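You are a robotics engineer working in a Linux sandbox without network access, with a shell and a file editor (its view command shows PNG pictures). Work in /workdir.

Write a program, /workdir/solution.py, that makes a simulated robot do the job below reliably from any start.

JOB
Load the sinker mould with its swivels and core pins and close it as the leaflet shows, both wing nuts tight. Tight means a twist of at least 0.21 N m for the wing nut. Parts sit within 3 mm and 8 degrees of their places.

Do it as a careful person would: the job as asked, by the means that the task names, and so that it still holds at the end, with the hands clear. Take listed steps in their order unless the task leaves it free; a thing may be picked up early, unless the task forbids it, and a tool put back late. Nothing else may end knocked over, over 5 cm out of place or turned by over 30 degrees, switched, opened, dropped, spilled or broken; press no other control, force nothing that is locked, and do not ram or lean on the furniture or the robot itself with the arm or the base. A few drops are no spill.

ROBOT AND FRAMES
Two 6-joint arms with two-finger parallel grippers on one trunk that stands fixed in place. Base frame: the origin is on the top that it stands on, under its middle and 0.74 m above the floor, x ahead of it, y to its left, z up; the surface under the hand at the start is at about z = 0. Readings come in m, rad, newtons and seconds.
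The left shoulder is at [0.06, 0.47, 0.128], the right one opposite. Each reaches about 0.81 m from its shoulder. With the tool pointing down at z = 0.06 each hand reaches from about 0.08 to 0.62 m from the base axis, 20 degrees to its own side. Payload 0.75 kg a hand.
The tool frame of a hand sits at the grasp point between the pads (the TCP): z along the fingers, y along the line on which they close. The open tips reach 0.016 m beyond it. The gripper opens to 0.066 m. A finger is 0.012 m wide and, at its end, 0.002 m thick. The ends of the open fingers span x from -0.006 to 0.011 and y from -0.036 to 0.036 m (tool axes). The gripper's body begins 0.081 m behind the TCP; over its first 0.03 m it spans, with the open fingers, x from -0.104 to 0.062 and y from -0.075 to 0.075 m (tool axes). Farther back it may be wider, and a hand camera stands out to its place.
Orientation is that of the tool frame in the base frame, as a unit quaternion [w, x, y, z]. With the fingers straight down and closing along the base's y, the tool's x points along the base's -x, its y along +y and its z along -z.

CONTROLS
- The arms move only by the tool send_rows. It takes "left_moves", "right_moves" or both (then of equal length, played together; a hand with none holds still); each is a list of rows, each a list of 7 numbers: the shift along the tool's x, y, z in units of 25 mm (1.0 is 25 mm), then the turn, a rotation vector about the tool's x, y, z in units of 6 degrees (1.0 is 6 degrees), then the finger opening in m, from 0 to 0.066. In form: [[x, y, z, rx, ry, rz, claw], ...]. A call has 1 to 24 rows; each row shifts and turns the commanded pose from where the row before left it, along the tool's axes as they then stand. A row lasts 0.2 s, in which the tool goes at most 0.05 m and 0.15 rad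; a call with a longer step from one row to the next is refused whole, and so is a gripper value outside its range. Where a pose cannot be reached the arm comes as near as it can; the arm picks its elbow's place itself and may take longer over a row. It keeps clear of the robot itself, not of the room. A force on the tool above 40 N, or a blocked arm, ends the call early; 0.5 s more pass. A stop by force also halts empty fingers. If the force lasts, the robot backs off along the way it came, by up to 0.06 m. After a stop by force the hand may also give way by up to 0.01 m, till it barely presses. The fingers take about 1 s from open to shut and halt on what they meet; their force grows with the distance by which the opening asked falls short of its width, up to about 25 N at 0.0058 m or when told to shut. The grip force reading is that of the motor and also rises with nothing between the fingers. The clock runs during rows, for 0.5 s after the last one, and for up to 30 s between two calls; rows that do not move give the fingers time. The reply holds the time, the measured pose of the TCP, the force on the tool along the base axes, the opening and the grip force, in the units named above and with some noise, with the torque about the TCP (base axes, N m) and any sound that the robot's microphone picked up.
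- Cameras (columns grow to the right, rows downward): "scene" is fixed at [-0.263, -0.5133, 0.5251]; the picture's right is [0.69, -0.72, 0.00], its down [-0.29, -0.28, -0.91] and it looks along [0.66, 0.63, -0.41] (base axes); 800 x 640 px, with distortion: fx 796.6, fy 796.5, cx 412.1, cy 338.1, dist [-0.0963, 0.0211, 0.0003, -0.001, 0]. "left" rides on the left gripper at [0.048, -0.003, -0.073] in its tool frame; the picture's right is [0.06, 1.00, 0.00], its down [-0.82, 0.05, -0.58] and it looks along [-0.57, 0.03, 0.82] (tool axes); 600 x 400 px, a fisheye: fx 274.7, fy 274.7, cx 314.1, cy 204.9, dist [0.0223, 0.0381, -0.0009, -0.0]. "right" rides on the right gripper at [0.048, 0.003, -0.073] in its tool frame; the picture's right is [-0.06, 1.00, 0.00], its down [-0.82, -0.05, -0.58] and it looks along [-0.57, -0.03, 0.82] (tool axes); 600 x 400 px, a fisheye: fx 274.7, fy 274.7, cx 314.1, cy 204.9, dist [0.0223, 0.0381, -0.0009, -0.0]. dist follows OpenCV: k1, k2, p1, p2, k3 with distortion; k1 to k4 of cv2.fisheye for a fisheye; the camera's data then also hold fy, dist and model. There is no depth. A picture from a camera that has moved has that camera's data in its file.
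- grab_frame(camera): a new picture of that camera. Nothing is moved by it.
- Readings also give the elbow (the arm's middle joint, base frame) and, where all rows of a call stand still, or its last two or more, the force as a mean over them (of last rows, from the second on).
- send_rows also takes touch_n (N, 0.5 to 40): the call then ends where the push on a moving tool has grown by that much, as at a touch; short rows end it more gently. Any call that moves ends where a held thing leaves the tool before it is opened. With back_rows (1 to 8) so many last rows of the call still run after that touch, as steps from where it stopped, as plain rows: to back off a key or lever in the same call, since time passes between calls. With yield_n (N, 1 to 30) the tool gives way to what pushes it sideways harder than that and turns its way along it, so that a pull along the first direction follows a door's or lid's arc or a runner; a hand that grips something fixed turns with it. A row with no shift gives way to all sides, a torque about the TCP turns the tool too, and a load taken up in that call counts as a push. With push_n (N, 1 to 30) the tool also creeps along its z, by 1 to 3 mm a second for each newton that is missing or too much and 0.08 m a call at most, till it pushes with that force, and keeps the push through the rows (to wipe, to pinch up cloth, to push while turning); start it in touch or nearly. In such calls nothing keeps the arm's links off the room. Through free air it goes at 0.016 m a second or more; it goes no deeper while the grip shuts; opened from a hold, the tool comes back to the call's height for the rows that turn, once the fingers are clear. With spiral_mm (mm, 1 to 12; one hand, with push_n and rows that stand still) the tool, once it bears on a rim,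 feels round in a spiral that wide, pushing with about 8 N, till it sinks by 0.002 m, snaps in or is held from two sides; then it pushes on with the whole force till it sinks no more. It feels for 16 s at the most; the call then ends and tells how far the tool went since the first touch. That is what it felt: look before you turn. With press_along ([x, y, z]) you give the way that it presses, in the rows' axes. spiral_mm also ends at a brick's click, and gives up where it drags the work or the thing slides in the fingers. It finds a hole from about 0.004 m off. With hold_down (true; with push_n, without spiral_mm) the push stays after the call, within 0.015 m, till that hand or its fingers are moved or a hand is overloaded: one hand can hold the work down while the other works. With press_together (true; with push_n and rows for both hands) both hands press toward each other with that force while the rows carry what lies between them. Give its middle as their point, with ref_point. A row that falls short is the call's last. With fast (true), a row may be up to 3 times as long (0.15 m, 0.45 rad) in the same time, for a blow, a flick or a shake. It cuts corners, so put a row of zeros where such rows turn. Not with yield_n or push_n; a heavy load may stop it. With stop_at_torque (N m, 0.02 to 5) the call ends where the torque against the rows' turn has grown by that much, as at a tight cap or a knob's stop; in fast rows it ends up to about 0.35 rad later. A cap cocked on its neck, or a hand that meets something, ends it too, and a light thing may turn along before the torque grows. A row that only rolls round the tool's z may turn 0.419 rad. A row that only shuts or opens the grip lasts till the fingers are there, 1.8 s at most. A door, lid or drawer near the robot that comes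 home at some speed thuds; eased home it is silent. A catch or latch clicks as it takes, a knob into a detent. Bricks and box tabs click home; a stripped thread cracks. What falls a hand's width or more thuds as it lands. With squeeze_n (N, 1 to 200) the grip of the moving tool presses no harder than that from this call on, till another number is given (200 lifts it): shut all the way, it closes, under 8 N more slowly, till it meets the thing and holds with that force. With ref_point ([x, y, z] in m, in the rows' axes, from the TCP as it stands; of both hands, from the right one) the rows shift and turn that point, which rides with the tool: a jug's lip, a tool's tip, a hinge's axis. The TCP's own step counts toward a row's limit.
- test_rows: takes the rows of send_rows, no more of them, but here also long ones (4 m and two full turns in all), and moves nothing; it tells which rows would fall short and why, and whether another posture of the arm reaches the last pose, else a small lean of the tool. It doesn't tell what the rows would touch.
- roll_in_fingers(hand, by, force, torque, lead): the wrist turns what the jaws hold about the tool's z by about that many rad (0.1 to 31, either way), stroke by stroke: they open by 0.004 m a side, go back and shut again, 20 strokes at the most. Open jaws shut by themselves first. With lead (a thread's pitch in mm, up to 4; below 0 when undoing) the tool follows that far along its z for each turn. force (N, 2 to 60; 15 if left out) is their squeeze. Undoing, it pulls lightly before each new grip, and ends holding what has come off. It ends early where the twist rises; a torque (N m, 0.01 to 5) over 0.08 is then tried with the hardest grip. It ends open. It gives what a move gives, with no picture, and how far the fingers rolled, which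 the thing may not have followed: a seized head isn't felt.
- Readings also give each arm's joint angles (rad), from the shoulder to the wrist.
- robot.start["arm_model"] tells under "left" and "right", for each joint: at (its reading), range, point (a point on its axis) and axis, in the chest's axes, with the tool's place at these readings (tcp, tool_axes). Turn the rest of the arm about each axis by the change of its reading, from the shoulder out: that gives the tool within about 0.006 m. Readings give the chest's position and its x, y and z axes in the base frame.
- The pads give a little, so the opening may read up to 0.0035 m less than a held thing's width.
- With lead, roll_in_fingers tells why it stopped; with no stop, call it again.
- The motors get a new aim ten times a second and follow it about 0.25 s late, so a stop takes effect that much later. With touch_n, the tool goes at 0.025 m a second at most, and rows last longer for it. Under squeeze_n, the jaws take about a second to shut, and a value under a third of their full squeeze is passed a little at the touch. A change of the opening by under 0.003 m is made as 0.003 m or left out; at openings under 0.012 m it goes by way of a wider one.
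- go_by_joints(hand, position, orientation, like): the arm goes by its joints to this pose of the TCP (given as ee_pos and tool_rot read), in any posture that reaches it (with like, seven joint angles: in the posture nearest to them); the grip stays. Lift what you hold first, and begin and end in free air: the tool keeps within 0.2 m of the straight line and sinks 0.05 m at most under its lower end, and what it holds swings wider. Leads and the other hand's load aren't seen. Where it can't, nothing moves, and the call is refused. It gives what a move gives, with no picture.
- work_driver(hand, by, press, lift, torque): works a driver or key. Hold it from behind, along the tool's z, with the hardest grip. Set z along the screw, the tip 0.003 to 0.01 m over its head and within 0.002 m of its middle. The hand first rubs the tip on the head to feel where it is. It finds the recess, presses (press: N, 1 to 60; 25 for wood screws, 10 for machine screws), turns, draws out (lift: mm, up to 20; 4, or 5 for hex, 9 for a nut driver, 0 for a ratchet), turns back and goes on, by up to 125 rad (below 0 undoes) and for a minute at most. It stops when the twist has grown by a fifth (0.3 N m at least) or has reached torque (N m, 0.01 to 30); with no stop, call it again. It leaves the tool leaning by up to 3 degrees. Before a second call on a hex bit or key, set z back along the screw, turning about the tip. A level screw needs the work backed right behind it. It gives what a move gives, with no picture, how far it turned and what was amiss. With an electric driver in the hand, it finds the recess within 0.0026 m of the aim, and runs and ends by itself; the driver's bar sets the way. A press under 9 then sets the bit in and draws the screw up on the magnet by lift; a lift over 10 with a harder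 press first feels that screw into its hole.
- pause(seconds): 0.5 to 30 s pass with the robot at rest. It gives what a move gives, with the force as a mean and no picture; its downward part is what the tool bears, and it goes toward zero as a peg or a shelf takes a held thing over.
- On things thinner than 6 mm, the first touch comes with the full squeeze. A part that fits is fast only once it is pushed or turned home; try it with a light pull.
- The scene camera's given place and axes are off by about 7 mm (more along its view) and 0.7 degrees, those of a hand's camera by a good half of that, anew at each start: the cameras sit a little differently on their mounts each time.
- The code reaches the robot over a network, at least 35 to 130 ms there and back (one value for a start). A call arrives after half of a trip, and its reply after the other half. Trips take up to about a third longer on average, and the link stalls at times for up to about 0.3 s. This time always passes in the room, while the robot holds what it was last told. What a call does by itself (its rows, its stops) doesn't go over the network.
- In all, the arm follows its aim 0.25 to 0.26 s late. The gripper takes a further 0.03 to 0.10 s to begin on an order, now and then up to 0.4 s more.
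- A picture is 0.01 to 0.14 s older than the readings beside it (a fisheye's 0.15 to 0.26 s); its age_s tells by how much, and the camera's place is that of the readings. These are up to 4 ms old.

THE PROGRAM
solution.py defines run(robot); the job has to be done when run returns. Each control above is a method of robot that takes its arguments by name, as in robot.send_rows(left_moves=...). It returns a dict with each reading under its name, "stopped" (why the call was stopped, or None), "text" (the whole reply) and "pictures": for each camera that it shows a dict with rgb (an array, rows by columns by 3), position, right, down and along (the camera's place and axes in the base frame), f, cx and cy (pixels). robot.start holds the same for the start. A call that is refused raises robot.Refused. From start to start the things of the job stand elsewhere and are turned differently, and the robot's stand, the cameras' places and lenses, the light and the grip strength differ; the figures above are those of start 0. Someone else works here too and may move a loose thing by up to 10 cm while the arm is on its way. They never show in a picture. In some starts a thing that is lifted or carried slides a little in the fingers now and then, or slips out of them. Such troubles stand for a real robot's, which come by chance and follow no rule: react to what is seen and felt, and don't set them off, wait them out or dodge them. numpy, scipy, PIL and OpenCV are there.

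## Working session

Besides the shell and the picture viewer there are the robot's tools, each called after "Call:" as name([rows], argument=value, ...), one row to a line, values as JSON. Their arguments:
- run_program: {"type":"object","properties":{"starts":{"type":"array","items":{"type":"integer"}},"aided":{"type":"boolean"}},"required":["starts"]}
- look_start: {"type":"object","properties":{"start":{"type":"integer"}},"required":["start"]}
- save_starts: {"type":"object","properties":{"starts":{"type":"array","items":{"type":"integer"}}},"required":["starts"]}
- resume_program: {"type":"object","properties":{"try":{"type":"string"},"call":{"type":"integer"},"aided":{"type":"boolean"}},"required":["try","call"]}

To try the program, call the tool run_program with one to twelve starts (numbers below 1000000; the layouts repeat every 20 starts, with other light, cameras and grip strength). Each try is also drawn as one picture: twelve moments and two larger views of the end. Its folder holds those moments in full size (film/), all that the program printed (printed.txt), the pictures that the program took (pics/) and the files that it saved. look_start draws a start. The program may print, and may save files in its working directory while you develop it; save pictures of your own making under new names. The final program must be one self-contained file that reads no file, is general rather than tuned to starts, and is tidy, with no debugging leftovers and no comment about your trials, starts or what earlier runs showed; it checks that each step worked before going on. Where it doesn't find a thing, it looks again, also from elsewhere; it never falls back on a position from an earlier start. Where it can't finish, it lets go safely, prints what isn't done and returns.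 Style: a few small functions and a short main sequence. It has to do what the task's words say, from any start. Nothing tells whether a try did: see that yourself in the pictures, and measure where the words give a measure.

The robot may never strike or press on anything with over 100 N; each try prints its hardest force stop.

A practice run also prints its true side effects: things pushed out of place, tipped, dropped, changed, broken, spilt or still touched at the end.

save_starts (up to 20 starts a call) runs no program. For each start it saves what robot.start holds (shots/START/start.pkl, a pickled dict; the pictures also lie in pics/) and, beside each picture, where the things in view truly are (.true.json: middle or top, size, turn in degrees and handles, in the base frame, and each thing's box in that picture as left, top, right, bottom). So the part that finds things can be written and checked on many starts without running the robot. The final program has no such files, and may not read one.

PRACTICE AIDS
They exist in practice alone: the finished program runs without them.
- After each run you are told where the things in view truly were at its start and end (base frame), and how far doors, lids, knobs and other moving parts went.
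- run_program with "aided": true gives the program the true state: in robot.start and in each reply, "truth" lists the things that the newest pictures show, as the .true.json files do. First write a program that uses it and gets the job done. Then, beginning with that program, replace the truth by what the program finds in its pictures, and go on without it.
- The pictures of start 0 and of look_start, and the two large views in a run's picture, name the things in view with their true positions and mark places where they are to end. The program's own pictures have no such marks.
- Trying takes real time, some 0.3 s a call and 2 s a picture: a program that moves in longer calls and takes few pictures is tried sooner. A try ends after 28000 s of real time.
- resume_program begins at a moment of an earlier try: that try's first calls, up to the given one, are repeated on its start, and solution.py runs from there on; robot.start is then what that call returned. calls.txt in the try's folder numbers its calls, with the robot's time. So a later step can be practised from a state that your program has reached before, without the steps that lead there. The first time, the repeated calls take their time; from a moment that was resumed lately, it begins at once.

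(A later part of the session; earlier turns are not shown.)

```bash
cd /workdir; cat src/00*.py src/10_geom.py src/20_shapes.py src/25_kinds.py
```

```text
from contextlib import suppress
from copy import copy
from dataclasses import dataclass
from functools import cached_property, lru_cache

import cv2
import numpy as np
from scipy.spatial import ConvexHull
from scipy.spatial.transform import Rotation

# ------------------------------------------------------------------ geometry
# Lengths are in mm and poses are 4 x 4 matrices throughout.

X, Y, Z = np.eye(3)


def unit(v):
    v = np.asarray(v, float)
    return v / (np.linalg.norm(v, axis=-1, keepdims=True) + 1e-12)


def pose(position=(0, 0, 0), axes=np.eye(3)):
    T = np.eye(4)
    T[:3, :3], T[:3, 3] = axes, position
    return T


def shift(x=0.0, y=0.0, z=0.0):
    return pose((x, y, z))


def turn(axis, degrees):
    return pose(axes=cv2.Rodrigues(unit(axis) * np.radians(degrees))[0])


def twist(v):
    """The pose that shifts by v[:3] and turns by the rotation vector v[3:]."""
    return pose(v[:3], cv2.Rodrigues(np.array(v[3:], float))[0])


def twists(vs):
    T = np.tile(np.eye(4), (len(vs), 1, 1))
    T[:, :3, :3], T[:, :3, 3] = Rotation.from_rotvec(vs[:, 3:]).as_matrix(), vs[:, :3]
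    return T


def untwist(T):
    return np.r_[T[:3, 3], Rotation.from_matrix(T[:3, :3]).as_rotvec()]


def inv(T):
    return pose(-T[:3, :3].T @ T[:3, 3], T[:3, :3].T)


def apply(T, points):
    return np.asarray(points, float) @ T[:3, :3].T + T[:3, 3]


def angle(a, b):
    return np.degrees(np.arccos(np.clip(unit(a) @ unit(b), -1, 1)))


def difference(A, B):
    """How far two poses are apart, in mm and in degrees."""
    v = untwist(inv(A) @ B)
    return np.linalg.norm(v[:3]), np.degrees(np.linalg.norm(v[3:]))


def across(axis):
    """Two unit vectors that make a right-handed frame with axis."""
    u = unit(np.cross(axis, X if abs(axis[0]) < 0.9 else Y))
    return u, np.cross(axis, u)


class Shape:
    """A rigid thing: convex solids that hide what is behind them, and the edges it shows."""

    SPACING = 1.5

    def __init__(self, axis=np.zeros(3)):
        self.axis = axis        # about which it looks the same all round, if it does
        self.hulls, self.skins, self.cones = [], [], []
        self.points, self.tangents = np.zeros((0, 3)), np.zeros((0, 3))

    def hull(self, corners):
        corners = np.asarray(corners, float)
        hull = ConvexHull(corners)
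        planes = np.unique(hull.equations.round(6), axis=0)
        middle = (corners.min(0) + corners.max(0)) / 2
        self.hulls.append((planes, middle, np.linalg.norm(corners - middle, axis=1).max()))
        pairs = np.unique(np.sort(hull.simplices[:, [[0, 1], [1, 2], [2, 0]]].reshape(-1, 2)), axis=0)
        self.skins.append(np.unique(np.vstack([np.linspace(a, b, 2 + int(np.linalg.norm(b - a) / 12))
                                               for a, b in corners[pairs]]), axis=0))
        return self

    @property
    def skin(self):
        return np.vstack(self.skins)

    def edge(self, points, tangents):
        self.points = np.vstack([self.points, points])
        self.tangents = np.vstack([self.tangents, np.broadcast_to(unit(tangents), np.shape(points))])

    def path(self, corners, closed=False):
        corners = np.asarray(corners, float)
        ends = np.roll(corners, -1, 0) if closed else corners[1:]
        for a, b in zip(corners, ends):
            length = np.linalg.norm(b - a)
            n = max(1, round(length / (self.SPACING + length / 150)))
            self.edge(a + np.outer((np.arange(n) + 0.5) / n, b - a), b - a)
        return self

    def ring(self, middle, radius, axis=Z):
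        u, v = across(axis)
        a = np.linspace(0, 2 * np.pi, max(12, round(2 * np.pi * radius / self.SPACING)), False)[:, None]
        self.edge(np.asarray(middle) + radius * (np.cos(a) * u + np.sin(a) * v), np.cos(a) * v - np.sin(a) * u)
        return self

    def box(self, xs, ys, zs, foot=True):
        low, high = ([(xs[i], ys[j], z) for i, j in ((0, 0), (1, 0), (1, 1), (0, 1))] for z in zs)
        self.path(high, closed=True)
        if foot:
            self.path(low, closed=True)
        for a, b in zip(low, high):
            self.path([a, b])
        return self.hull(low + high)

    def lathe(self, origin, axis, profile, rims=(0, -1)):
        """A convex solid of revolution; profile lists (place along the axis, radius)."""
        origin, (u, v) = np.asarray(origin, float), across(axis)
        a = np.linspace(0, 2 * np.pi, 14, False)[:, None]
        self.hull(np.vstack([origin + s * axis + r * (np.cos(a) * u + np.sin(a) * v) for s, r in profile]))
        for i in rims:
            self.ring(origin + profile[i][0] * axis, profile[i][1], axis)
        for (s0, r0), (s1, r1) in zip(profile, profile[1:]):
            n = max(1, round((s1 - s0) / self.SPACING))
            for k in (np.arange(n) + 0.5) / n:
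                self.cones.append(np.r_[origin + (s0 + k * (s1 - s0)) * axis, axis,
                                        r0 + k * (r1 - r0), (r1 - r0) / (s1 - s0)])
        return self

    def edges(self, eye):
        """Points and tangents of the sharp edges and of the round outlines seen from eye."""
        if not self.cones:
            return self.points, self.tangents
        cones = np.array(self.cones)
        middle, axis, radius, slope = cones[:, :3], cones[:, 3:6], cones[:, 6:7], cones[:, 7:]
        height = ((eye - middle) * axis).sum(1, keepdims=True)
        out = eye - middle - height * axis
        cos = (radius + slope * height) / (np.linalg.norm(out, axis=1, keepdims=True) + 1e-9)
        ok = np.abs(cos[:, 0]) < 0.98
        side = np.sqrt(np.clip(1 - cos ** 2, 0, 1)) * np.cross(axis, unit(out))
        normals = [cos * unit(out) + sign * side for sign in (1, -1)]
        return (np.vstack([self.points] + [(middle + radius * n)[ok] for n in normals]),
                np.vstack([self.tangents] + [unit(axis + slope * n)[ok] for n in normals]))

    def hides(self, eye, points, margin=-0.15):
        """Which points are hidden from eye by this shape, grown by margin."""
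        rays = points - eye
        length = np.linalg.norm(rays, axis=1)
        hidden = np.zeros(len(points), bool)
        for planes, middle, radius in self.hulls:
            along = rays @ (middle - eye) / length
            reach = radius + max(margin, 0)
            near = np.flatnonzero(((middle - eye) @ (middle - eye) - along ** 2 < reach ** 2) & ~hidden)
            rate = rays[near] @ planes[:, :3].T
            t = (margin - planes[:, 3] - planes[:, :3] @ eye) / np.where(rate == 0, 1e-9, rate)
            enter = np.where(rate < 0, t, 0).max(1)
            hidden[near] = np.maximum(enter, 0) < np.minimum(np.where(rate >= 0, t, 1).min(1), 1)
        return hidden


# -------------------------------------------------------------------- shapes
# The board's frame has its origin on the table under the board's middle, x away from the robot.
# The lower half sits in its stops and shares that frame; the other parts have their own.

BOARD_TOP, PARTING, PLATE_SEAT, COLLAR_SEAT, NUT_SEAT, THREAD_TOP, STUD_TOP = 18.0, 38.0, 52.0, 60.0, 69.0, 75.0, 80.0
STUD_X, DOWEL_X, END_Y = 42.0, 67.0, 98.0
CAVITIES = (70.0, 42.0, 14.0)
RESTS = (165.0, 210.0, 255.0)
SIDES = (1, -1)


def make_fittings():
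    """The stops and rests that are fixed on the board."""
    s = Shape()
    for xs in ((-25.3, -13.9), (79.7, 91.5)):
        s.box(xs, (-24.8, 24.8), (18, 26))
        for side in SIDES:
            s.ring((np.mean(xs), 16 * side, 26), 2.9)
    for side in SIDES:
        s.box((8.2, 58), (112.9 * side, 124.3 * side), (18, 26))
        s.ring((17, 118.6 * side, 26), 2.9).ring((49, 118.6 * side, 26), 2.9)
        s.box((81, 109), (-259.6 + 70 * side, -250.4 + 70 * side), (18, 26))
        s.ring((85, 310 + 20 * side, 30), 5.3)
        for y in RESTS:
            s.box((-85 + 10.7 * side, -85 + 22.5 * side), (y - 8.8, y + 8.8), (18, 28.8))
            s.box((-84, -36), (2.3 * side - y, 4.5 * side - y), (28, 32.2), foot=False)
    for y in RESTS:
        s.box((-84, -36), (-y - 8.3, -y + 8.3), (18, 28))
    return s.box((72, 98), (272.5, 347.5), (18, 30))


def make_leaflet():
    """The leaflet that stands like a tent behind the board, with some room at its ends."""
    s = Shape().hull([(x, y, z) for x, z in ((171, 0), (321, 266), (364, 0)) for y in (-220, 220)])
    return s.path([(318.5, -210, 262), (172.5, -210, 3), (172.5, 210, 3), (318.5, 210, 262)])


def make_clutter():
    """The room left to whatever lies beyond an end of the board."""
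    return Shape().hull([(x, y, z) for x in (-250, 250) for y, z in ((0, 0), (50, 80), (190, 80), (190, 0))])


def make_lower():
    s = Shape().box((20.9, 78.7), (-112, 112), (18, PARTING), foot=False).box((-13, 20.9), (-112, 112), (18, 24))
    pocket = ((20.9, 6.3), (33.5, 6.3), (33.5, 2.5), (58, 8.1), (67.1, 6.9), (71.4, 2.9), (71.4, 0))
    groove = ((20.9, 2.2), (34.9, 2.2), (39, 5.9), (48, 8.4), (57.6, 5.9), (61.7, 2.2), (75, 2.2))
    for side in SIDES:
        s.lathe((STUD_X, END_Y * side, 0), Z, [(PARTING, 2.9), (STUD_TOP - 0.4, 2.9)])
        s.ring((DOWEL_X, END_Y * side, PARTING), 4.45)
        for y in CAVITIES:
            s.box((-12.8, 2.6), (y + 7.3 * side, y + 8.8 * side), (24, 38.5))
            s.path([(x, y + w * side, PARTING) for x, w in pocket])
            s.path([(x, w * side - y, PARTING) for x, w in groove])
    for y in CAVITIES:
        s.box((-12.8, 2.6), (y - 7.3, y + 7.3), (24, 34.4), foot=False)
    return s


def make_upper():
    """Origin: on its underside, midway between the stud holes."""
    s = Shape().box((-20.7, 36.8), (-112, 112), (0.3, 14)).lathe((26, 0, 0), Z, [(14, 8.8), (40.7, 8.8)], rims=(-1,))
    for side in SIDES:
        s.ring((0, END_Y * side, 14), 3.45).ring((DOWEL_X - STUD_X, END_Y * side, 14), 4.2)
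        for y in CAVITIES:
            s.ring((0, y * side, 14), 2.1)
    return s


def make_plate():
    """Origin: in the middle of its underside."""
    s = Shape().box((-13, 13), (-112, 112), (0.3, 8))
    for side in SIDES:
        s.ring((0, END_Y * side, 8), 3.4)
        for y in CAVITIES:
            s.ring((0, y * side, 8), 8.2)
    return s


def make_dowel():
    return Shape(Z).lathe((0, 0, 0), Z, [(-13.3, 3.3), (-12.6, 4), (12.6, 4), (13, 3.6)], rims=(1, 3))


def make_swivel():
    """Origin: in its middle, with x through both rings and z square to them."""
    s = Shape().lathe((0, 0, 0), X, [(-8.1, 2), (-4.5, 4.7), (4.5, 4.7), (8.1, 2)], rims=())
    for side in SIDES:
        s.ring((15 * side, 0, 0), 5.3).ring((15 * side, 0, 0), 3.7)
    return s


def make_pin():
    """Origin: in the middle of the handle, with x toward the rod's end."""
    s = Shape(X).lathe((0, 0, 0), X, [(-10.65, 4.8), (-9.7, 5.8), (10.65, 5.8)], rims=(0, 1, 2))
    return s.lathe((0, 0, 0), X, [(10.65, 1.85), (64.8, 1.85)], rims=(-1,))


def make_nut():
    """Origin: in the middle of its foot, with x along the wings."""
    s = Shape().lathe((0, 0, 0), Z, [(0, 6.8), (9, 5.7)]).ring((0, 0, 0), 3.2).ring((0, 0, 9), 3.5)
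    wing = ((6.8, 1.0), (12.1, 3.3), (15.6, 13.2), (14.8, 15.4), (12.3, 16.8), (9.7, 16.7), (5.6, 8.8))
    for side in SIDES:
        faces = [[(x * side, y, z) for x, z in wing] for y in (-1.2, 1.2)]
        s.path(faces[0]).path(faces[1]).hull(faces[0] + faces[1])
    return s


def make_collar():
    return Shape(Z).lathe((0, 0, 0), Z, [(-4.5, 7.7), (4.5, 7.7)]).ring((0, 0, -4.5), 3.6).ring((0, 0, 4.5), 3.6)


def make_finger(side):
    """One finger in the tool's frame, at an opening of zero."""
    m = np.array([1, side, 1])
    s = Shape().path(m * [(8.3, 0, 14.6), (-1.1, 0, 14.6), (-21.5, 5.72, -40.4)])
    s.path(m * [(8.3, 2, 14.6), (17, 20.9, -28.4)])
    s.hull(m * [(8.3, 0, 14.6), (-1.1, 0, 14.6), (8.3, 2, 14.6), (-1.1, 2, 14.6),
                (-27.5, 7.4, -56.5), (-27.5, 33, -56.5), (19.2, 5.7, -40.5), (19.2, 26.2, -40.5)])
    s.hull(m * [(10.5 + 12 * np.cos(a), y, -48.5 + 12 * np.sin(a)) for a in np.arange(0, 6.2, 0.52) for y in (6.5, 33)])
    return s.hull(m * [(x, y, z) for x in (-30, 12) for y in (6.5, 42) for z in (-56, -80)])


FINGERS = {side: make_finger(side) for side in SIDES}


def fingers_at(tool, opening):
    return [(FINGERS[side], tool @ shift(y=side * opening / 2)) for side in SIDES]


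# --------------------------------------------------------------------- parts

PAD_X, TIP_Z = 3.4, 14.6
STAY, DOWN = np.eye(4), turn(Y, 180)


def pinch(point, closing, approach, depth):
    """The tool pose that has point between its pads, depth mm back from their tips."""
    return pose(point, np.c_[np.cross(closing, approach), closing, approach]) @ shift(-PAD_X, 0, depth - TIP_Z)


def pinches(point, closing, depth, pitches, rolls=(0,), sides=SIDES):
    """Grasps at point from above, pitched about the closing line and rolled about the line across it."""
    grasps = []
    for roll in rolls:
        for pitch in pitches:
            R = (turn(np.cross(closing, -Z), roll) @ turn(closing, pitch))[:3, :3]
            grasps += [pinch(point, side * R @ closing, -R @ Z, depth) for side in sides]
    return grasps


def turns(axis, count):
    return [turn(axis, 360 * k / count) for k in range(count)]


def products(first, second):
    return [A @ B for A in first for B in second]


@dataclass(eq=False)
class Grip:
    width: float                # between the pads
    grasps: list                # tool poses in the part's frame
    slant: float = 38.0         # how far from level the line between the pads may be


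@dataclass(eq=False)
class Kind:
    name: str
    shape: Shape
    grips: list
    alike: list                 # motions that leave the part looking the same
    rests: list                 # its poses on a level surface through the origin, the usual one first
    entry: float                # how far above its goal it can first meet the mould
    landmark: tuple = (0, 0, 0)
    play: tuple = (3.5, 6)      # by how many mm and degrees it may seem off its goal
    weight: float = 0.0
    lean: float = 90.0          # how far the hand may lean at the goal
    setdowns: list = None       # pairs of a pose to let go of it in and the rest that it then takes
    propped: tuple = ()         # how it may lean on an edge
    repeats: tuple = ()         # shifts along it after which much of it looks the same
    bite: float = 3.0           # how far past its middle the fingertips may reach in a makeshift grasp

    @cached_property
    def lying(self):
        """The ways in which it may lie, turned every way; a long part in finer steps."""
        count = 12 * max(2, round(np.linalg.norm(self.shape.skin - self.landmark, axis=1).max() / 10))
        poses = products(turns(Z, count), [*self.rests, *self.propped])
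        return [T for n, T in enumerate(poses) if all(self.mismatch(T, U)[1] > 144 / count for U in poses[:n])]

    def mismatch(self, A, B):
        """How far two of its poses are apart, in mm and in degrees."""
        turned, axis = (inv(B) @ A @ np.array(self.alike))[:, :3, :3], self.shape.axis
        cosines = turned @ axis @ axis if axis.any() else (np.trace(turned, axis1=1, axis2=2) - 1) / 2
        return np.linalg.norm(A[:3, 3] - B[:3, 3]), np.degrees(np.arccos(np.clip(cosines.max(), -1, 1)))


@dataclass(eq=False)
class Part:
    kind: Kind
    pose: np.ndarray            # None while its place is not known
    goal: np.ndarray
    fitted: bool = False
    last_seen: np.ndarray = None


def make_nut_kind():
    """A nut is held by its wing tips. One that lies is turned up so far that it falls on its foot when let go.

    Where its tips cannot be taken it is first laid out by its hub's faces, with the fingers just short of the wings.
    """
    tips, lying = (0, 0, 13.2), shift(z=9.5) @ turn(X, 118)
    rests = [STAY, lying] + [shift(z=6.9) @ turn(X, 97.5) @ turn(Z, roll) for roll in (-13.5, 13.5)]
    by_tips = pinches(tips, X, 6, (0, 10, 20, 30)) + pinches(tips, X, 3, range(45, 181, 15))
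    for pitch in range(0, 26, 5):
        point = apply(lying, tips) + apply(turn(X, pitch), (0, pitch / 12, 0))
        by_tips += [inv(lying) @ G for G in pinches(point, X, 3 - pitch / 21, [pitch])]
    by_hub = [turn(X, -90) @ G for pitch in range(-24, 25, 12) for G in pinches((0, -4.5, 0), Y, -1 - abs(pitch) / 30, [pitch])]
    tipped = [(shift(0, -6.8, 1) @ turn(X, a) @ shift(y=6.8), STAY) for a in (15, 25, 31, 37)]
    setdowns = [(T @ A, T @ B) for T in turns(Z, 12) for A, B in [(STAY, STAY), (lying, lying)] + tipped]
    return Kind("wing nut", make_nut(), [Grip(30.8, by_tips, 8), Grip(9.0, by_hub)], turns(Z, 2), rests,
                STUD_TOP - THREAD_TOP, (0, 0, 7), (2.5, 12), lean=35, setdowns=setdowns,
                propped=[turn(X, 62) @ turn(Z, roll) for roll in (-15, 0, 15)], bite=-0.5)


DOWEL = Kind("dowel", make_dowel(),
             [Grip(8.0, pinches((0, 0, 8.5), Y, 4.5, range(-40, 41, 5), sides=(1,))
                   + pinches((0, 0, 7.5), Y, 0.7, (45, 50, 55, 60)))],
             products(turns(Z, 24), turns(X, 2)), [shift(z=13.3), shift(z=4) @ turn(Y, 90)], 13.6)
SWIVEL = Kind("swivel", make_swivel(), [Grip(9.5, pinches((0, 0, 0), Y, 4, (0, 10, 20, 30), range(-50, 51, 10)))],
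              products(turns(Z, 2), turns(X, 2)), [shift(z=4.7) @ turn(X, a) for a in (0, -25, 25, -50, 50)], 2.5,
              play=(1.8, 3.5), setdowns=[(shift(z=4.7 + drop), shift(z=4.7)) for drop in (0, 3, 6)])
PIN = Kind("core pin", make_pin(), [Grip(12.0, pinches((2, 0, 0), Y, 4, (-30, -15, 0, 15, 30)))], turns(X, 36),
           [shift(z=5.9), shift(z=6.5) @ turn(Y, 4.2)], 2.5, play=(1.8, 3.5))
UPPER = Kind("upper half", make_upper(), [Grip(58.0, pinches((8, 0, 10), X, 4, range(-24, 25, 6)))],
             [STAY], [STAY], STUD_TOP - PARTING, (8, 0, 14), (2, 2.5), weight=4.3, repeats=(-56, -28, 28, 56))
PLATE = Kind("sprue plate", make_plate(),
             [Grip(26.0, [G for y in (9, 12, 15, 20) for pitch in range(-40, 41, 10)
                          for G in pinches((0, y, 4.5 + abs(pitch) / 20), X, 3.2, [pitch])])],
             turns(Z, 2), [STAY], STUD_TOP - PLATE_SEAT, (0, 14, 8), (2.2, 4), weight=1.5, repeats=(-56, -28, 28, 56))
COLLAR = Kind("collar", make_collar(), [Grip(15.6, pinches((0, 0, 0.8), Y, 3.5, range(0, 51, 10)))],
              products(turns(Z, 24), turns(X, 2)), [shift(z=4.5), shift(z=7.7) @ turn(Y, 90)], STUD_TOP - COLLAR_SEAT)
NUT = make_nut_kind()


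def make_parts():
    """The parts in the leaflet's order, at their places on the board, each with its goal."""
    studs = [(STUD_X, END_Y * side) for side in SIDES]
    return ([Part(DOWEL, shift(85, 310 + 20 * side, 34.5), shift(DOWEL_X, END_Y * side, 37.7)) for side in (-1, 1)]
            + [Part(SWIVEL, shift(-85, y, 30.3), shift(11.7, goal, 36.5)) for y, goal in zip(RESTS, CAVITIES[::-1])]
            + [Part(PIN, shift(-98.3, -y, 31) @ turn(Y, -1.3), shift(9.0, -goal, 36.6)) for y, goal in zip(RESTS, CAVITIES[::-1])]
            + [Part(UPPER, shift(2, 255, 26), shift(STUD_X, 0, PARTING)),
               Part(PLATE, shift(95, -255, 26), shift(STUD_X, 0, PLATE_SEAT))]
            + [Part(COLLAR, None, shift(*stud, COLLAR_SEAT + 4.5)) for stud in studs]
            + [Part(NUT, None, shift(*stud, THREAD_TOP)) for stud in studs])cat: 'src/00*.py': No such file or directory
```

```bash
cd /workdir; cat src/30_vision.py src/35_terrain.py src/40_kinematics.py src/45_gauge.py
```

```text
# -------------------------------------------------------------------- vision

CHANNELS = np.array([[0.33, 0.9, -0.6], [0.34, 0, 1.2], [0.33, -0.9, -0.6]], np.float32)


class Picture:
    """One camera picture with its lens, prepared for finding edges."""

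    def __init__(self, shot):
        self.rgb = np.asarray(shot["rgb"], np.uint8)
        self.size = np.array(self.rgb.shape[1::-1])
        self.focal = np.array([shot["f"], shot.get("fy", shot["f"])])
        self.centre = np.array([shot["cx"], shot["cy"]]) - 0.5
        self.dist = np.asarray(shot.get("dist", np.zeros(5)), float)
        self.fisheye = shot.get("model") == "fisheye"
        axes = Rotation.from_matrix(np.c_[shot["right"], shot["down"], shot["along"]]).as_matrix()
        self.told = pose(1000 * np.asarray(shot["position"]), axes)
        self.camera = self.told
        self.screens = []
        column, row = np.meshgrid(*map(np.arange, self.size))
        off_axis = np.hypot((column - self.centre[0]) / self.focal[0], (row - self.centre[1]) / self.focal[1])
        self.frame = np.pad((off_axis < 1.08)[6:-6, 6:-6], 6).astype(np.uint8)
        self.clear = self.frame
        self.light = cv2.GaussianBlur(self.rgb.mean(2, dtype=np.float32), (0, 0), 3) + 12

    def to_pixels(self, points):
        """Pixels of points that are given in the camera's own frame."""
        if self.fisheye:
            r = np.hypot(points[..., 0], points[..., 1]) + 1e-9
            a = np.arctan2(r, points[..., 2])
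            scale = a * np.polyval(np.r_[self.dist[3::-1], 1], a * a) / r
        else:
            depth = np.maximum(points[..., 2], 1e-3)
            r2 = np.minimum((points[..., 0] ** 2 + points[..., 1] ** 2) / depth ** 2, 2)
            scale = (1 + r2 * (self.dist[0] + r2 * self.dist[1])) / depth
        return points[..., :2] * scale[..., None] * self.focal + self.centre

    def project(self, points):
        return self.to_pixels(apply(inv(self.camera), points))

    def rays(self, pixels):
        """Directions, in the frame that the camera is placed in, of the rays through pixels."""
        lens = np.array([[self.focal[0], 0, self.centre[0]], [0, self.focal[1], self.centre[1]], [0, 0, 1]])
        flat = np.asarray(pixels, float).reshape(-1, 1, 2)
        flat = (cv2.fisheye.undistortPoints(flat, lens, self.dist[:4]) if self.fisheye
                else cv2.undistortPoints(flat, lens, self.dist))[:, 0]
        return unit(np.c_[flat, np.ones(len(flat))]) @ self.camera[:3, :3].T

    def cover(self, things, grown=3):
        """The pixels that the (shape, pose) pairs in things take up."""
        mask = np.zeros_like(self.frame)
        for shape, T in things:
            for skin in shape.skins:
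                local = apply(inv(self.camera) @ T, skin)
                local = local[local[:, 2] > 0.15 * np.hypot(local[:, 0], local[:, 1])]
                if len(local) > 2:
                    cv2.fillConvexPoly(mask, cv2.convexHull(self.to_pixels(local).round().astype(np.int32)), 1)
        return cv2.dilate(mask, np.ones((2 * grown + 1,) * 2, np.uint8))

    def screen(self, things):
        """Notes what rides with the camera and blocks its view."""
        self.screens = [(shape, inv(self.camera) @ T) for shape, T in things]
        self.clear = self.frame & ~self.cover(things)

    @lru_cache(maxsize=8)
    def gradient(self, blur):
        """Gradients along columns and rows of the brightness and of two colour channels."""
        mixed = cv2.GaussianBlur(self.rgb.astype(np.float32) @ CHANNELS, (0, 0), blur)
        mixed[..., 1:] = cv2.GaussianBlur(mixed[..., 1:], (0, 0), 0.6)
        return [cv2.Sobel(mixed, -1, *d, scale=np.hypot(blur, 1) / 8) for d in ((1, 0), (0, 1))]

    def contrast(self, pixels, normals, blur, lit_at=None):
        """How clearly an edge with these normals runs through these pixels, from 0 to 1."""
        gx, gy = (sample(g, pixels) for g in self.gradient(blur))
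        nx, ny = normals[..., :1], normals[..., 1:]
        over = np.linalg.norm(gx * nx + gy * ny, axis=-1)
        along = np.linalg.norm(gy * nx - gx * ny, axis=-1)
        light = sample(self.light, pixels if lit_at is None else lit_at)
        strength = np.maximum((over - 0.7 * along) / light - 0.008, 0)
        return strength / (strength + 0.05)


def sample(image, pixels):
    if pixels.size == 0:
        return np.zeros(pixels.shape[:-1] + image.shape[2:], image.dtype)
    spots = pixels.reshape(-1, pixels.shape[-2], 2).astype(np.float32)
    values = cv2.remap(image, spots, None, cv2.INTER_LINEAR, borderMode=cv2.BORDER_REPLICATE)
    return values.reshape(pixels.shape[:-1] + image.shape[2:])


def visible_edges(picture, things, others=(), mask=None):
    """Edge points and tangents of the (shape, pose) pairs in things that show within mask, past the others."""
    eye, points, tangents = picture.camera[:3, 3], [], []
    for shape, T in things:
        p, t = shape.edges(apply(inv(T), eye))
        points.append(apply(T, p))
        tangents.append(t @ T[:3, :3].T)
    points, tangents = np.vstack(points), np.vstack(tangents)
    pixels = picture.project(points)
    side_on = np.abs((unit(points - eye) * tangents).sum(1)) < 0.97
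    keep = np.flatnonzero((sample(picture.clear if mask is None else mask, pixels) > 0) & side_on)
    for group, grown in ((others, 0.3), (things, -0.15)):
        for shape, T in group:
            keep = keep[~shape.hides(apply(inv(T), eye), apply(inv(T), points[keep]), grown)]
    heading = picture.project(points[keep] + 0.1 * tangents[keep]) - pixels[keep]
    cells = np.c_[pixels[keep] // 3, np.arctan2(heading[:, 1], heading[:, 0]) % np.pi // 0.8]
    keep = keep[np.unique(cells, axis=0, return_index=True)[1]]
    return points[keep], tangents[keep]


def image_edges(picture, points, tangents):
    """Pixels and unit normals of edge points that are given in the camera's frame."""
    pixels = picture.to_pixels(points)
    heading = unit(picture.to_pixels(points + 0.1 * tangents) - pixels)
    return pixels, heading[..., ::-1] * (-1, 1)


def edge_score(picture, points, tangents, motions, blur, mask):
    """Mean contrast under the edge points for each of several motions of them."""
    scores = []
    for chunk in np.array_split(inv(picture.camera) @ np.asarray(motions), len(motions) // 200 + 1):
        turned = chunk[:, :3, :3].transpose(0, 2, 1)
        pixels, normals = image_edges(picture, points @ turned + chunk[:, None, :3, 3], tangents @ turned)
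        scores.append((picture.contrast(pixels, normals, blur) * sample(mask, pixels)).mean(1))
    return np.concatenate(scores)


def edge_offsets(picture, pixels, normals, reach):
    """For each edge point the offset along its normal to the likeliest edge, and its contrast."""
    steps = np.arange(-np.ceil(reach) - 1, np.ceil(reach) + 1.1, 0.5)
    profile = picture.contrast(pixels[:, None] + steps[:, None] * normals[:, None], normals[:, None],
                               0.7 if reach < 4 else 1.2, pixels[:, None])
    before, here, after = profile[:, :-2], profile[:, 1:-1], profile[:, 2:]
    peaks = np.where((here >= before) & (here > after), here, 0)
    best = (peaks * np.exp(-(steps[1:-1] / reach) ** 2)).argmax(1)[:, None]
    wide = np.pad(profile, ((0, 0), (1, 1)), mode="edge")
    b, h, a = (np.take_along_axis(wide, best + k, 1)[:, 0] for k in (0, 2, 4))
    fine = np.clip((b - a) / np.minimum(2 * (b - 2 * h + a), -1e-6), -0.5, 0.5)
    return steps[best[:, 0] + 1] + fine, np.take_along_axis(peaks, best, 1)[:, 0]


def edge_equations(picture, points, tangents, frame, reach):
    """Normal equations for the twist, taken in frame, that lays the points on the picture's edges.

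    Also gives the share of the points that lie on an edge, in the direction where it is least.
    """
    if len(points) == 0:
        return np.zeros((6, 6)), np.zeros(6), 0.0
    to_camera = inv(picture.camera)
    local = apply(to_camera, points)
    pixels, normals = image_edges(picture, local, tangents @ to_camera[:3, :3].T)
    offsets, strength = edge_offsets(picture, pixels, normals, reach)
    weights = strength * np.clip(1 - (offsets / (1.2 * reach)) ** 2, 0, 1) ** 2 / max(1.0, reach / 1.5) ** 2
    axes = (to_camera @ frame)[:3, :3]
    slope = np.stack([((picture.to_pixels(local + 0.01 * a) - pixels) * normals).sum(1) / 0.01 for a in axes.T], 1)
    J = np.c_[slope, np.cross(apply(inv(frame), points), slope)]
    matched = normals[(strength > 0.2) & (np.abs(offsets) < 1.2)]
    shares = np.linalg.eigvals(np.linalg.solve(normals.T @ normals + np.eye(2), matched.T @ matched)).real
    return (J.T * weights) @ J, (J.T * weights) @ offsets, shares.min()


def fit_edges(views, start, sigma, reaches=(6, 4, 3, 2, 1.5, 1.5), prior=None):
    """Refines the pose of a thing on its edges.

    views lists (picture, points, tangents) with the edges in the thing's frame; sigma gives how far
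    (mm along and degrees about the thing's axes) it may be from prior. Returns the pose, the share
    of the points that lie on an edge, and the pose's information matrix.
    """
    T, prior = start, start if prior is None else prior
    stiffness = np.diag(1 / np.r_[sigma[:3], np.radians(sigma[3:])] ** 2)
    for reach in reaches:
        H, g, matched = stiffness.copy(), stiffness @ untwist(inv(T) @ prior), 0
        for picture, points, tangents in views:
            dH, dg, share = edge_equations(picture, apply(T, points), tangents @ T[:3, :3].T, T, reach)
            H, g, matched = H + dH, g + dg, matched + share * len(points)
        T = T @ twist(np.linalg.solve(H, g))
    return T, matched / max(1, sum(len(view[1]) for view in views)), H


# ------------------------------------------------------------------- terrain

class Terrain:
    """A height map of the table, one cell to the mm, and copies of it grown by several margins."""

    CORNER, CELLS = np.array([-460, -760]), (860, 1520)
    MARGINS = (0, 1, 2, 4, 7, 12, 20)

    def __init__(self, things):
        heights = np.zeros(self.CELLS, np.float32)
        for shape, T in things:
            for (planes, _, _), skin in zip(shape.hulls, shape.skins):
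                self.raise_to(heights, planes @ inv(T), apply(T, skin))
        self.heights, self.worn = heights, cv2.erode(heights, np.ones((5, 5), np.uint8))
        self.grown = np.empty((len(self.MARGINS), *self.CELLS), np.float16)
        for grown, margin in zip(self.grown, self.MARGINS):
            grown[:] = cv2.dilate(heights, np.ones((2 * margin + 1,) * 2, np.uint8)) + margin

    def raise_to(self, heights, planes, skin):
        low, high = self.cell(skin.min(0)), self.cell(skin.max(0)) + 1
        cells = np.stack(np.meshgrid(*map(np.arange, low, high), indexing="ij"), -1) + self.CORNER
        room = 0.2 - cells @ planes[:, :2].T - planes[:, 3]
        slope = np.where(np.abs(planes[:, 2]) < 1e-4, 1e-4, planes[:, 2])
        top, bottom = (room / slope)[..., slope > 0].min(-1), (room / slope)[..., slope < 0].max(-1)
        window = heights[low[0]:high[0], low[1]:high[1]]
        np.maximum(window, np.where(top > bottom, top - 0.2, 0), out=window)

    def cell(self, points):
        return np.clip(np.rint(points[..., :2] - self.CORNER).astype(int), 0, np.subtract(self.CELLS, 1))

    def height(self, points, worn=False):
        """The height under each point; worn takes 2 mm off the sides of all that stands up."""
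        return (self.worn if worn else self.heights)[tuple(np.moveaxis(self.cell(points), -1, 0))]

    def is_bare(self, points):
        """Whether nothing stands on the board under or near these points."""
        i, j = self.cell(points).T
        return self.grown[5, i, j].max() < BOARD_TOP + self.MARGINS[5] + 1 and self.heights[i, j].min() > 1

    def crowding(self, points, levels):
        """How deep the points reach into the margins of these levels, at worst, for each set of points."""
        i, j = np.moveaxis(self.cell(points), -1, 0)
        return np.maximum(self.grown[np.minimum(levels, len(self.MARGINS) - 1), i, j] - points[..., 2], 0).max(-1)


def hand_points(opening):
    """Points on the hand's outside in the tool's frame, and the level of margin that each needs."""
    points, levels = [], []
    for back, level in ((0, 0), (2, 0), (5, 0), (9, 1), (14, 1), (20, 2), (28, 2), (37, 2), (48, 3), (60, 3), (75, 3)):
        xs = np.linspace(-1.1 - 0.37 * min(back, 75), min(8.3 + 0.21 * back, 22), 4 + back // 8)
        for y in np.linspace(0.1 * back, 2 + 0.46 * back, 2 + back // 14):
            points += [(x, side * (y + opening / 2), TIP_Z - back) for x in xs for side in SIDES]
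        levels += [level] * (len(points) - len(levels))
    points += [(x, y, -81) for x in np.linspace(-40, 62, 9) for y in np.linspace(-75, 75, 12)]
    points += [(x, y, -86) for x in np.linspace(-104, -50, 5) for y in np.linspace(-40, 40, 7)]
    points += [(x, y, -115) for x in (-104, -20, 62) for y in (-45, 0, 45)]
    points += [(45 * np.cos(a), 45 * np.sin(a), z) for a in np.arange(8) * np.pi / 4 for z in (-150, -200, -230)]
    return np.array(points), np.array(levels + [3] * (len(points) - len(levels)))


# ---------------------------------------------------------------- kinematics
# Joints: waist, shoulder, elbow, forearm roll, wrist pitch, wrist roll. Poses are taken from the shoulder.

UPPER_ARM, FOREARM, HAND, REACH = np.array([59.55, 0, 300]), 300.0, 199.75, 603.5
TOOL_AXES = np.array([[0.0, 0, 1], [0, 1, 0], [-1, 0, 0]])
LIMITS = np.array([(-3.0, 3.0), (-0.45, 1.19), (-1.18, 1.45), (-2.3, 2.3), (0.25, 2.15), (-3.0, 3.0)])


def rotations(axis, angles):
    return Rotation.from_rotvec(np.reshape(angles, (-1, 1)) * axis).as_matrix().reshape(np.shape(angles) + (3, 3))


def linkage(joints):
    """The elbow, the wrist and the tool's pose for one or many sets of joint angles."""
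    q = np.moveaxis(np.asarray(joints, float), -1, 0)
    R = rotations(Z, q[0]) @ rotations(Y, q[1])
    elbow = R @ UPPER_ARM
    R = R @ rotations(Y, q[2])
    wrist = elbow + FOREARM * R[..., 0]
    R = R @ rotations(X, q[3]) @ rotations(Y, q[4]) @ rotations(X, q[5]) @ TOOL_AXES
    T = np.zeros(R.shape[:-2] + (4, 4))
    T[..., :3, :3], T[..., :3, 3], T[..., 3, 3] = R, wrist + HAND * R[..., 2], 1
    return elbow, wrist, T


def forward(joints):
    return linkage(joints)[2]


def backward(T):
    """Joint angles for one or many tool poses; beyond reach they give the elbow just past its limit."""
    wrist = T[..., :3, 3] - HAND * T[..., :3, 2]
    d, upper = np.linalg.norm(wrist, axis=-1), np.linalg.norm(UPPER_ARM)
    waist, rise = np.arctan2(wrist[..., 1], wrist[..., 0]), np.arcsin(wrist[..., 2] / d)
    d = np.minimum(d, REACH)
    at_shoulder, at_wrist = (np.arccos(np.clip((a * a + d * d - b * b) / (2 * a * d), -1, 1))
                             for a, b in ((upper, FOREARM), (FOREARM, upper)))
    shoulder, dip = np.arctan2(UPPER_ARM[2], UPPER_ARM[0]) - rise - at_shoulder, at_wrist - rise
    W = np.swapaxes(rotations(Z, waist) @ rotations(Y, dip), -1, -2) @ T[..., :3, :3] @ TOOL_AXES.T
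    return np.stack([waist, shoulder, dip - shoulder, np.arctan2(W[..., 1, 0], -W[..., 2, 0]),
                     np.arccos(np.clip(W[..., 0, 0], -1, 1)), np.arctan2(W[..., 0, 1], W[..., 0, 2])], -1)


def slack(joints):
    """How far, in rad, the joint that is nearest to its limit stays from it."""
    return np.minimum(joints - LIMITS[:, 0], LIMITS[:, 1] - joints).min(-1)


def moments(joints, load):
    """What gravity does to each joint (N m), with a load in N at the fingers."""
    elbow, wrist, T = linkage(joints)
    tool, outward = T[:3, 3], np.array([np.cos(joints[0]), np.sin(joints[0]), 0])
    masses = ((elbow / 2, 7.0), ((elbow + wrist) / 2, 8.0), (wrist + 0.4 * (tool - wrist), 8.0), (tool, load))
    pitch = np.cross(Z, outward)
    along = unit(wrist - elbow)
    axes = (pitch, pitch, along, unit(np.cross(along, T[:3, 2])))
    torques = [sum(np.cross(at - pivot, -weight * Z) @ axis for at, weight in masses[first:])
               for pivot, axis, first in zip((0, elbow, wrist, wrist), axes, (0, 1, 2, 2))]
    return np.r_[0, torques, 0] / 1000


# --------------------------------------------------------------- calibration

MOUNTS = {"left": twist((47.8, -2.9, -73.5, -0.4901, -0.4613, 1.4605)),
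          "right": twist((47.7, 2.9, -73.9, -0.4695, -0.4980, 1.5752))}


def find_mount(side, pictures, openings):
    """Where the camera sits on the hand, from the edges of the fingers at several openings."""
    views = []
    for picture, opening in zip(pictures, openings):
        picture.camera, fingers = MOUNTS[side], fingers_at(np.eye(4), opening)
        views.append((picture, np.vstack([apply(T, s.points) for s, T in fingers]),
                      np.vstack([s.tangents for s, _ in fingers])))
    motions = np.array([shift(x, y, z) for x in np.arange(-12, 12.1, 1.5) for y in np.arange(-9, 9.1, 1.5)
                        for z in range(-14, 15, 2)])
    scores = sum(edge_score(*view, motions, 2.5, view[0].frame) for view in views)
    T, share, _ = fit_edges(views, motions[scores.argmax()], (4, 3, 4, 0.25, 0.25, 0.25), prior=np.eye(4))
    return inv(T) @ MOUNTS[side], share


class Gauge:
    """A Kalman filter for where an arm stands in the board's frame and what its joint readings lack."""

    SPREAD = np.r_[12, 12, 5, 0.006, 0.006, 0.02, 0.005, 0.02, 0.02, 0.04, 0.04, 0.04]
    SHOVE = np.r_[10, 10, 0, 0, 0, 0.025, np.zeros(6)]      # by how much the board may have been pushed
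    DRIFT = np.r_[0.5, 0.5, 0.5, np.full(3, 5e-4), np.full(6, 1.5e-3)]

    def __init__(self, stand, mount):
        self.stand, self.mount, self.offsets = stand, mount, np.zeros(6)
        self.covariance = np.diag(self.SPREAD ** 2)
        self.last = None

    def camera(self, reading, change=np.zeros(12)):
        return self.stand @ twist(change[:6]) @ forward(reading + self.offsets + change[6:]) @ self.mount

    def slopes(self, reading, change=np.zeros(12)):
        """The camera's twist, in its own frame, for a change in each entry of the state."""
        back = inv(self.camera(reading, change))
        return np.array([untwist(back @ self.camera(reading, change + d)) for d in 1e-5 * np.eye(12)]).T / 1e-5

    def loosen(self, amount):
        self.covariance = self.covariance + amount * np.diag(self.DRIFT ** 2)

    def guesses(self, picture, reading, things):
        """Changes of the state that are worth refining: the best of a grid over its doubt."""
        picture.camera = self.camera(reading)
        points, tangents = visible_edges(picture, things)
        if len(points) < 20:
            return []
        chosen = np.random.default_rng(0).permutation(len(points))[:300]
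        points, tangents = points[chosen], tangents[chosen]
        root, slopes = np.linalg.cholesky(self.covariance), self.slopes(reading)
        local = apply(inv(picture.camera), points)
        flows = [(picture.to_pixels(apply(twist(0.01 * v), local)) - picture.to_pixels(local)).ravel() / 0.01
                 for v in (slopes @ root).T]
        directions, spreads, _ = np.linalg.svd(np.array(flows) / np.sqrt(len(points)), full_matrices=False)
        counts = np.minimum(np.floor(2.6 * spreads[:4] / 5), (50, 12, 4, 2)).astype(int)
        grid = np.stack(np.meshgrid(*[np.arange(-n, n + 1) * 5.0 for n in counts]), -1).reshape(-1, 4)
        grid = grid[np.linalg.norm(grid / spreads[:4], axis=1) < 3.3]
        changes = (grid / spreads[:4]) @ (root @ directions[:, :4]).T
        motions = picture.camera @ twists(-changes @ slopes.T) @ inv(picture.camera)
        scores, best = edge_score(picture, points, tangents, motions, 2.5, picture.clear), []
        while len(best) < 3 and scores.max() > 0:
            best.append(scores.argmax())
            scores[np.linalg.norm(grid - grid[best[-1]], axis=1) < 9] = 0
        return list(changes[best])

    def refine(self, picture, reading, things, change, rounds):
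        stiffness = np.linalg.inv(self.covariance)
        for reaches in rounds:
            picture.camera = self.camera(reading, change)
            points, tangents = visible_edges(picture, things)
            slopes = self.slopes(reading, change)
            for reach in reaches:
                picture.camera = self.camera(reading, change)
                H, g, share = edge_equations(picture, points, tangents, picture.camera, reach)
                H = stiffness + slopes.T @ H @ slopes
                change = change + np.linalg.solve(H, -slopes.T @ g - stiffness @ change)
        return share, change, H

    def match(self, picture, reading, things):
        """The share of edges that the best fit explains, its change of state and its information."""
        fits = [self.refine(picture, reading, things, change, ((8, 6, 5, 4), (4, 3, 3, 2, 2, 1.5, 1.5)))
                for change in self.guesses(picture, reading, things)]
        return max(fits, key=lambda fit: fit[0], default=(0, np.zeros(12), None))

    def update(self, picture, reading, things, needed=0.45):
        """Places the picture's camera by the things that it shows, and learns from that."""
        self.loosen(0.05 + (0 if self.last is None else min(np.linalg.norm(reading - self.last), 1.5)))
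        self.last = reading
        share, change, H = self.match(picture, reading, things)
        if share < needed:
            shoved = copy(self)
            shoved.covariance = self.covariance + np.diag(self.SHOVE ** 2)
            fit = shoved.match(picture, reading, things)
            share, change, H = fit if fit[0] > 0.6 else (share, change, H)
        if share >= needed:
            self.stand, self.offsets = self.stand @ twist(change[:6]), self.offsets + change[6:]
            self.covariance = np.linalg.inv(H)
        picture.camera = self.camera(reading)
        return share
```

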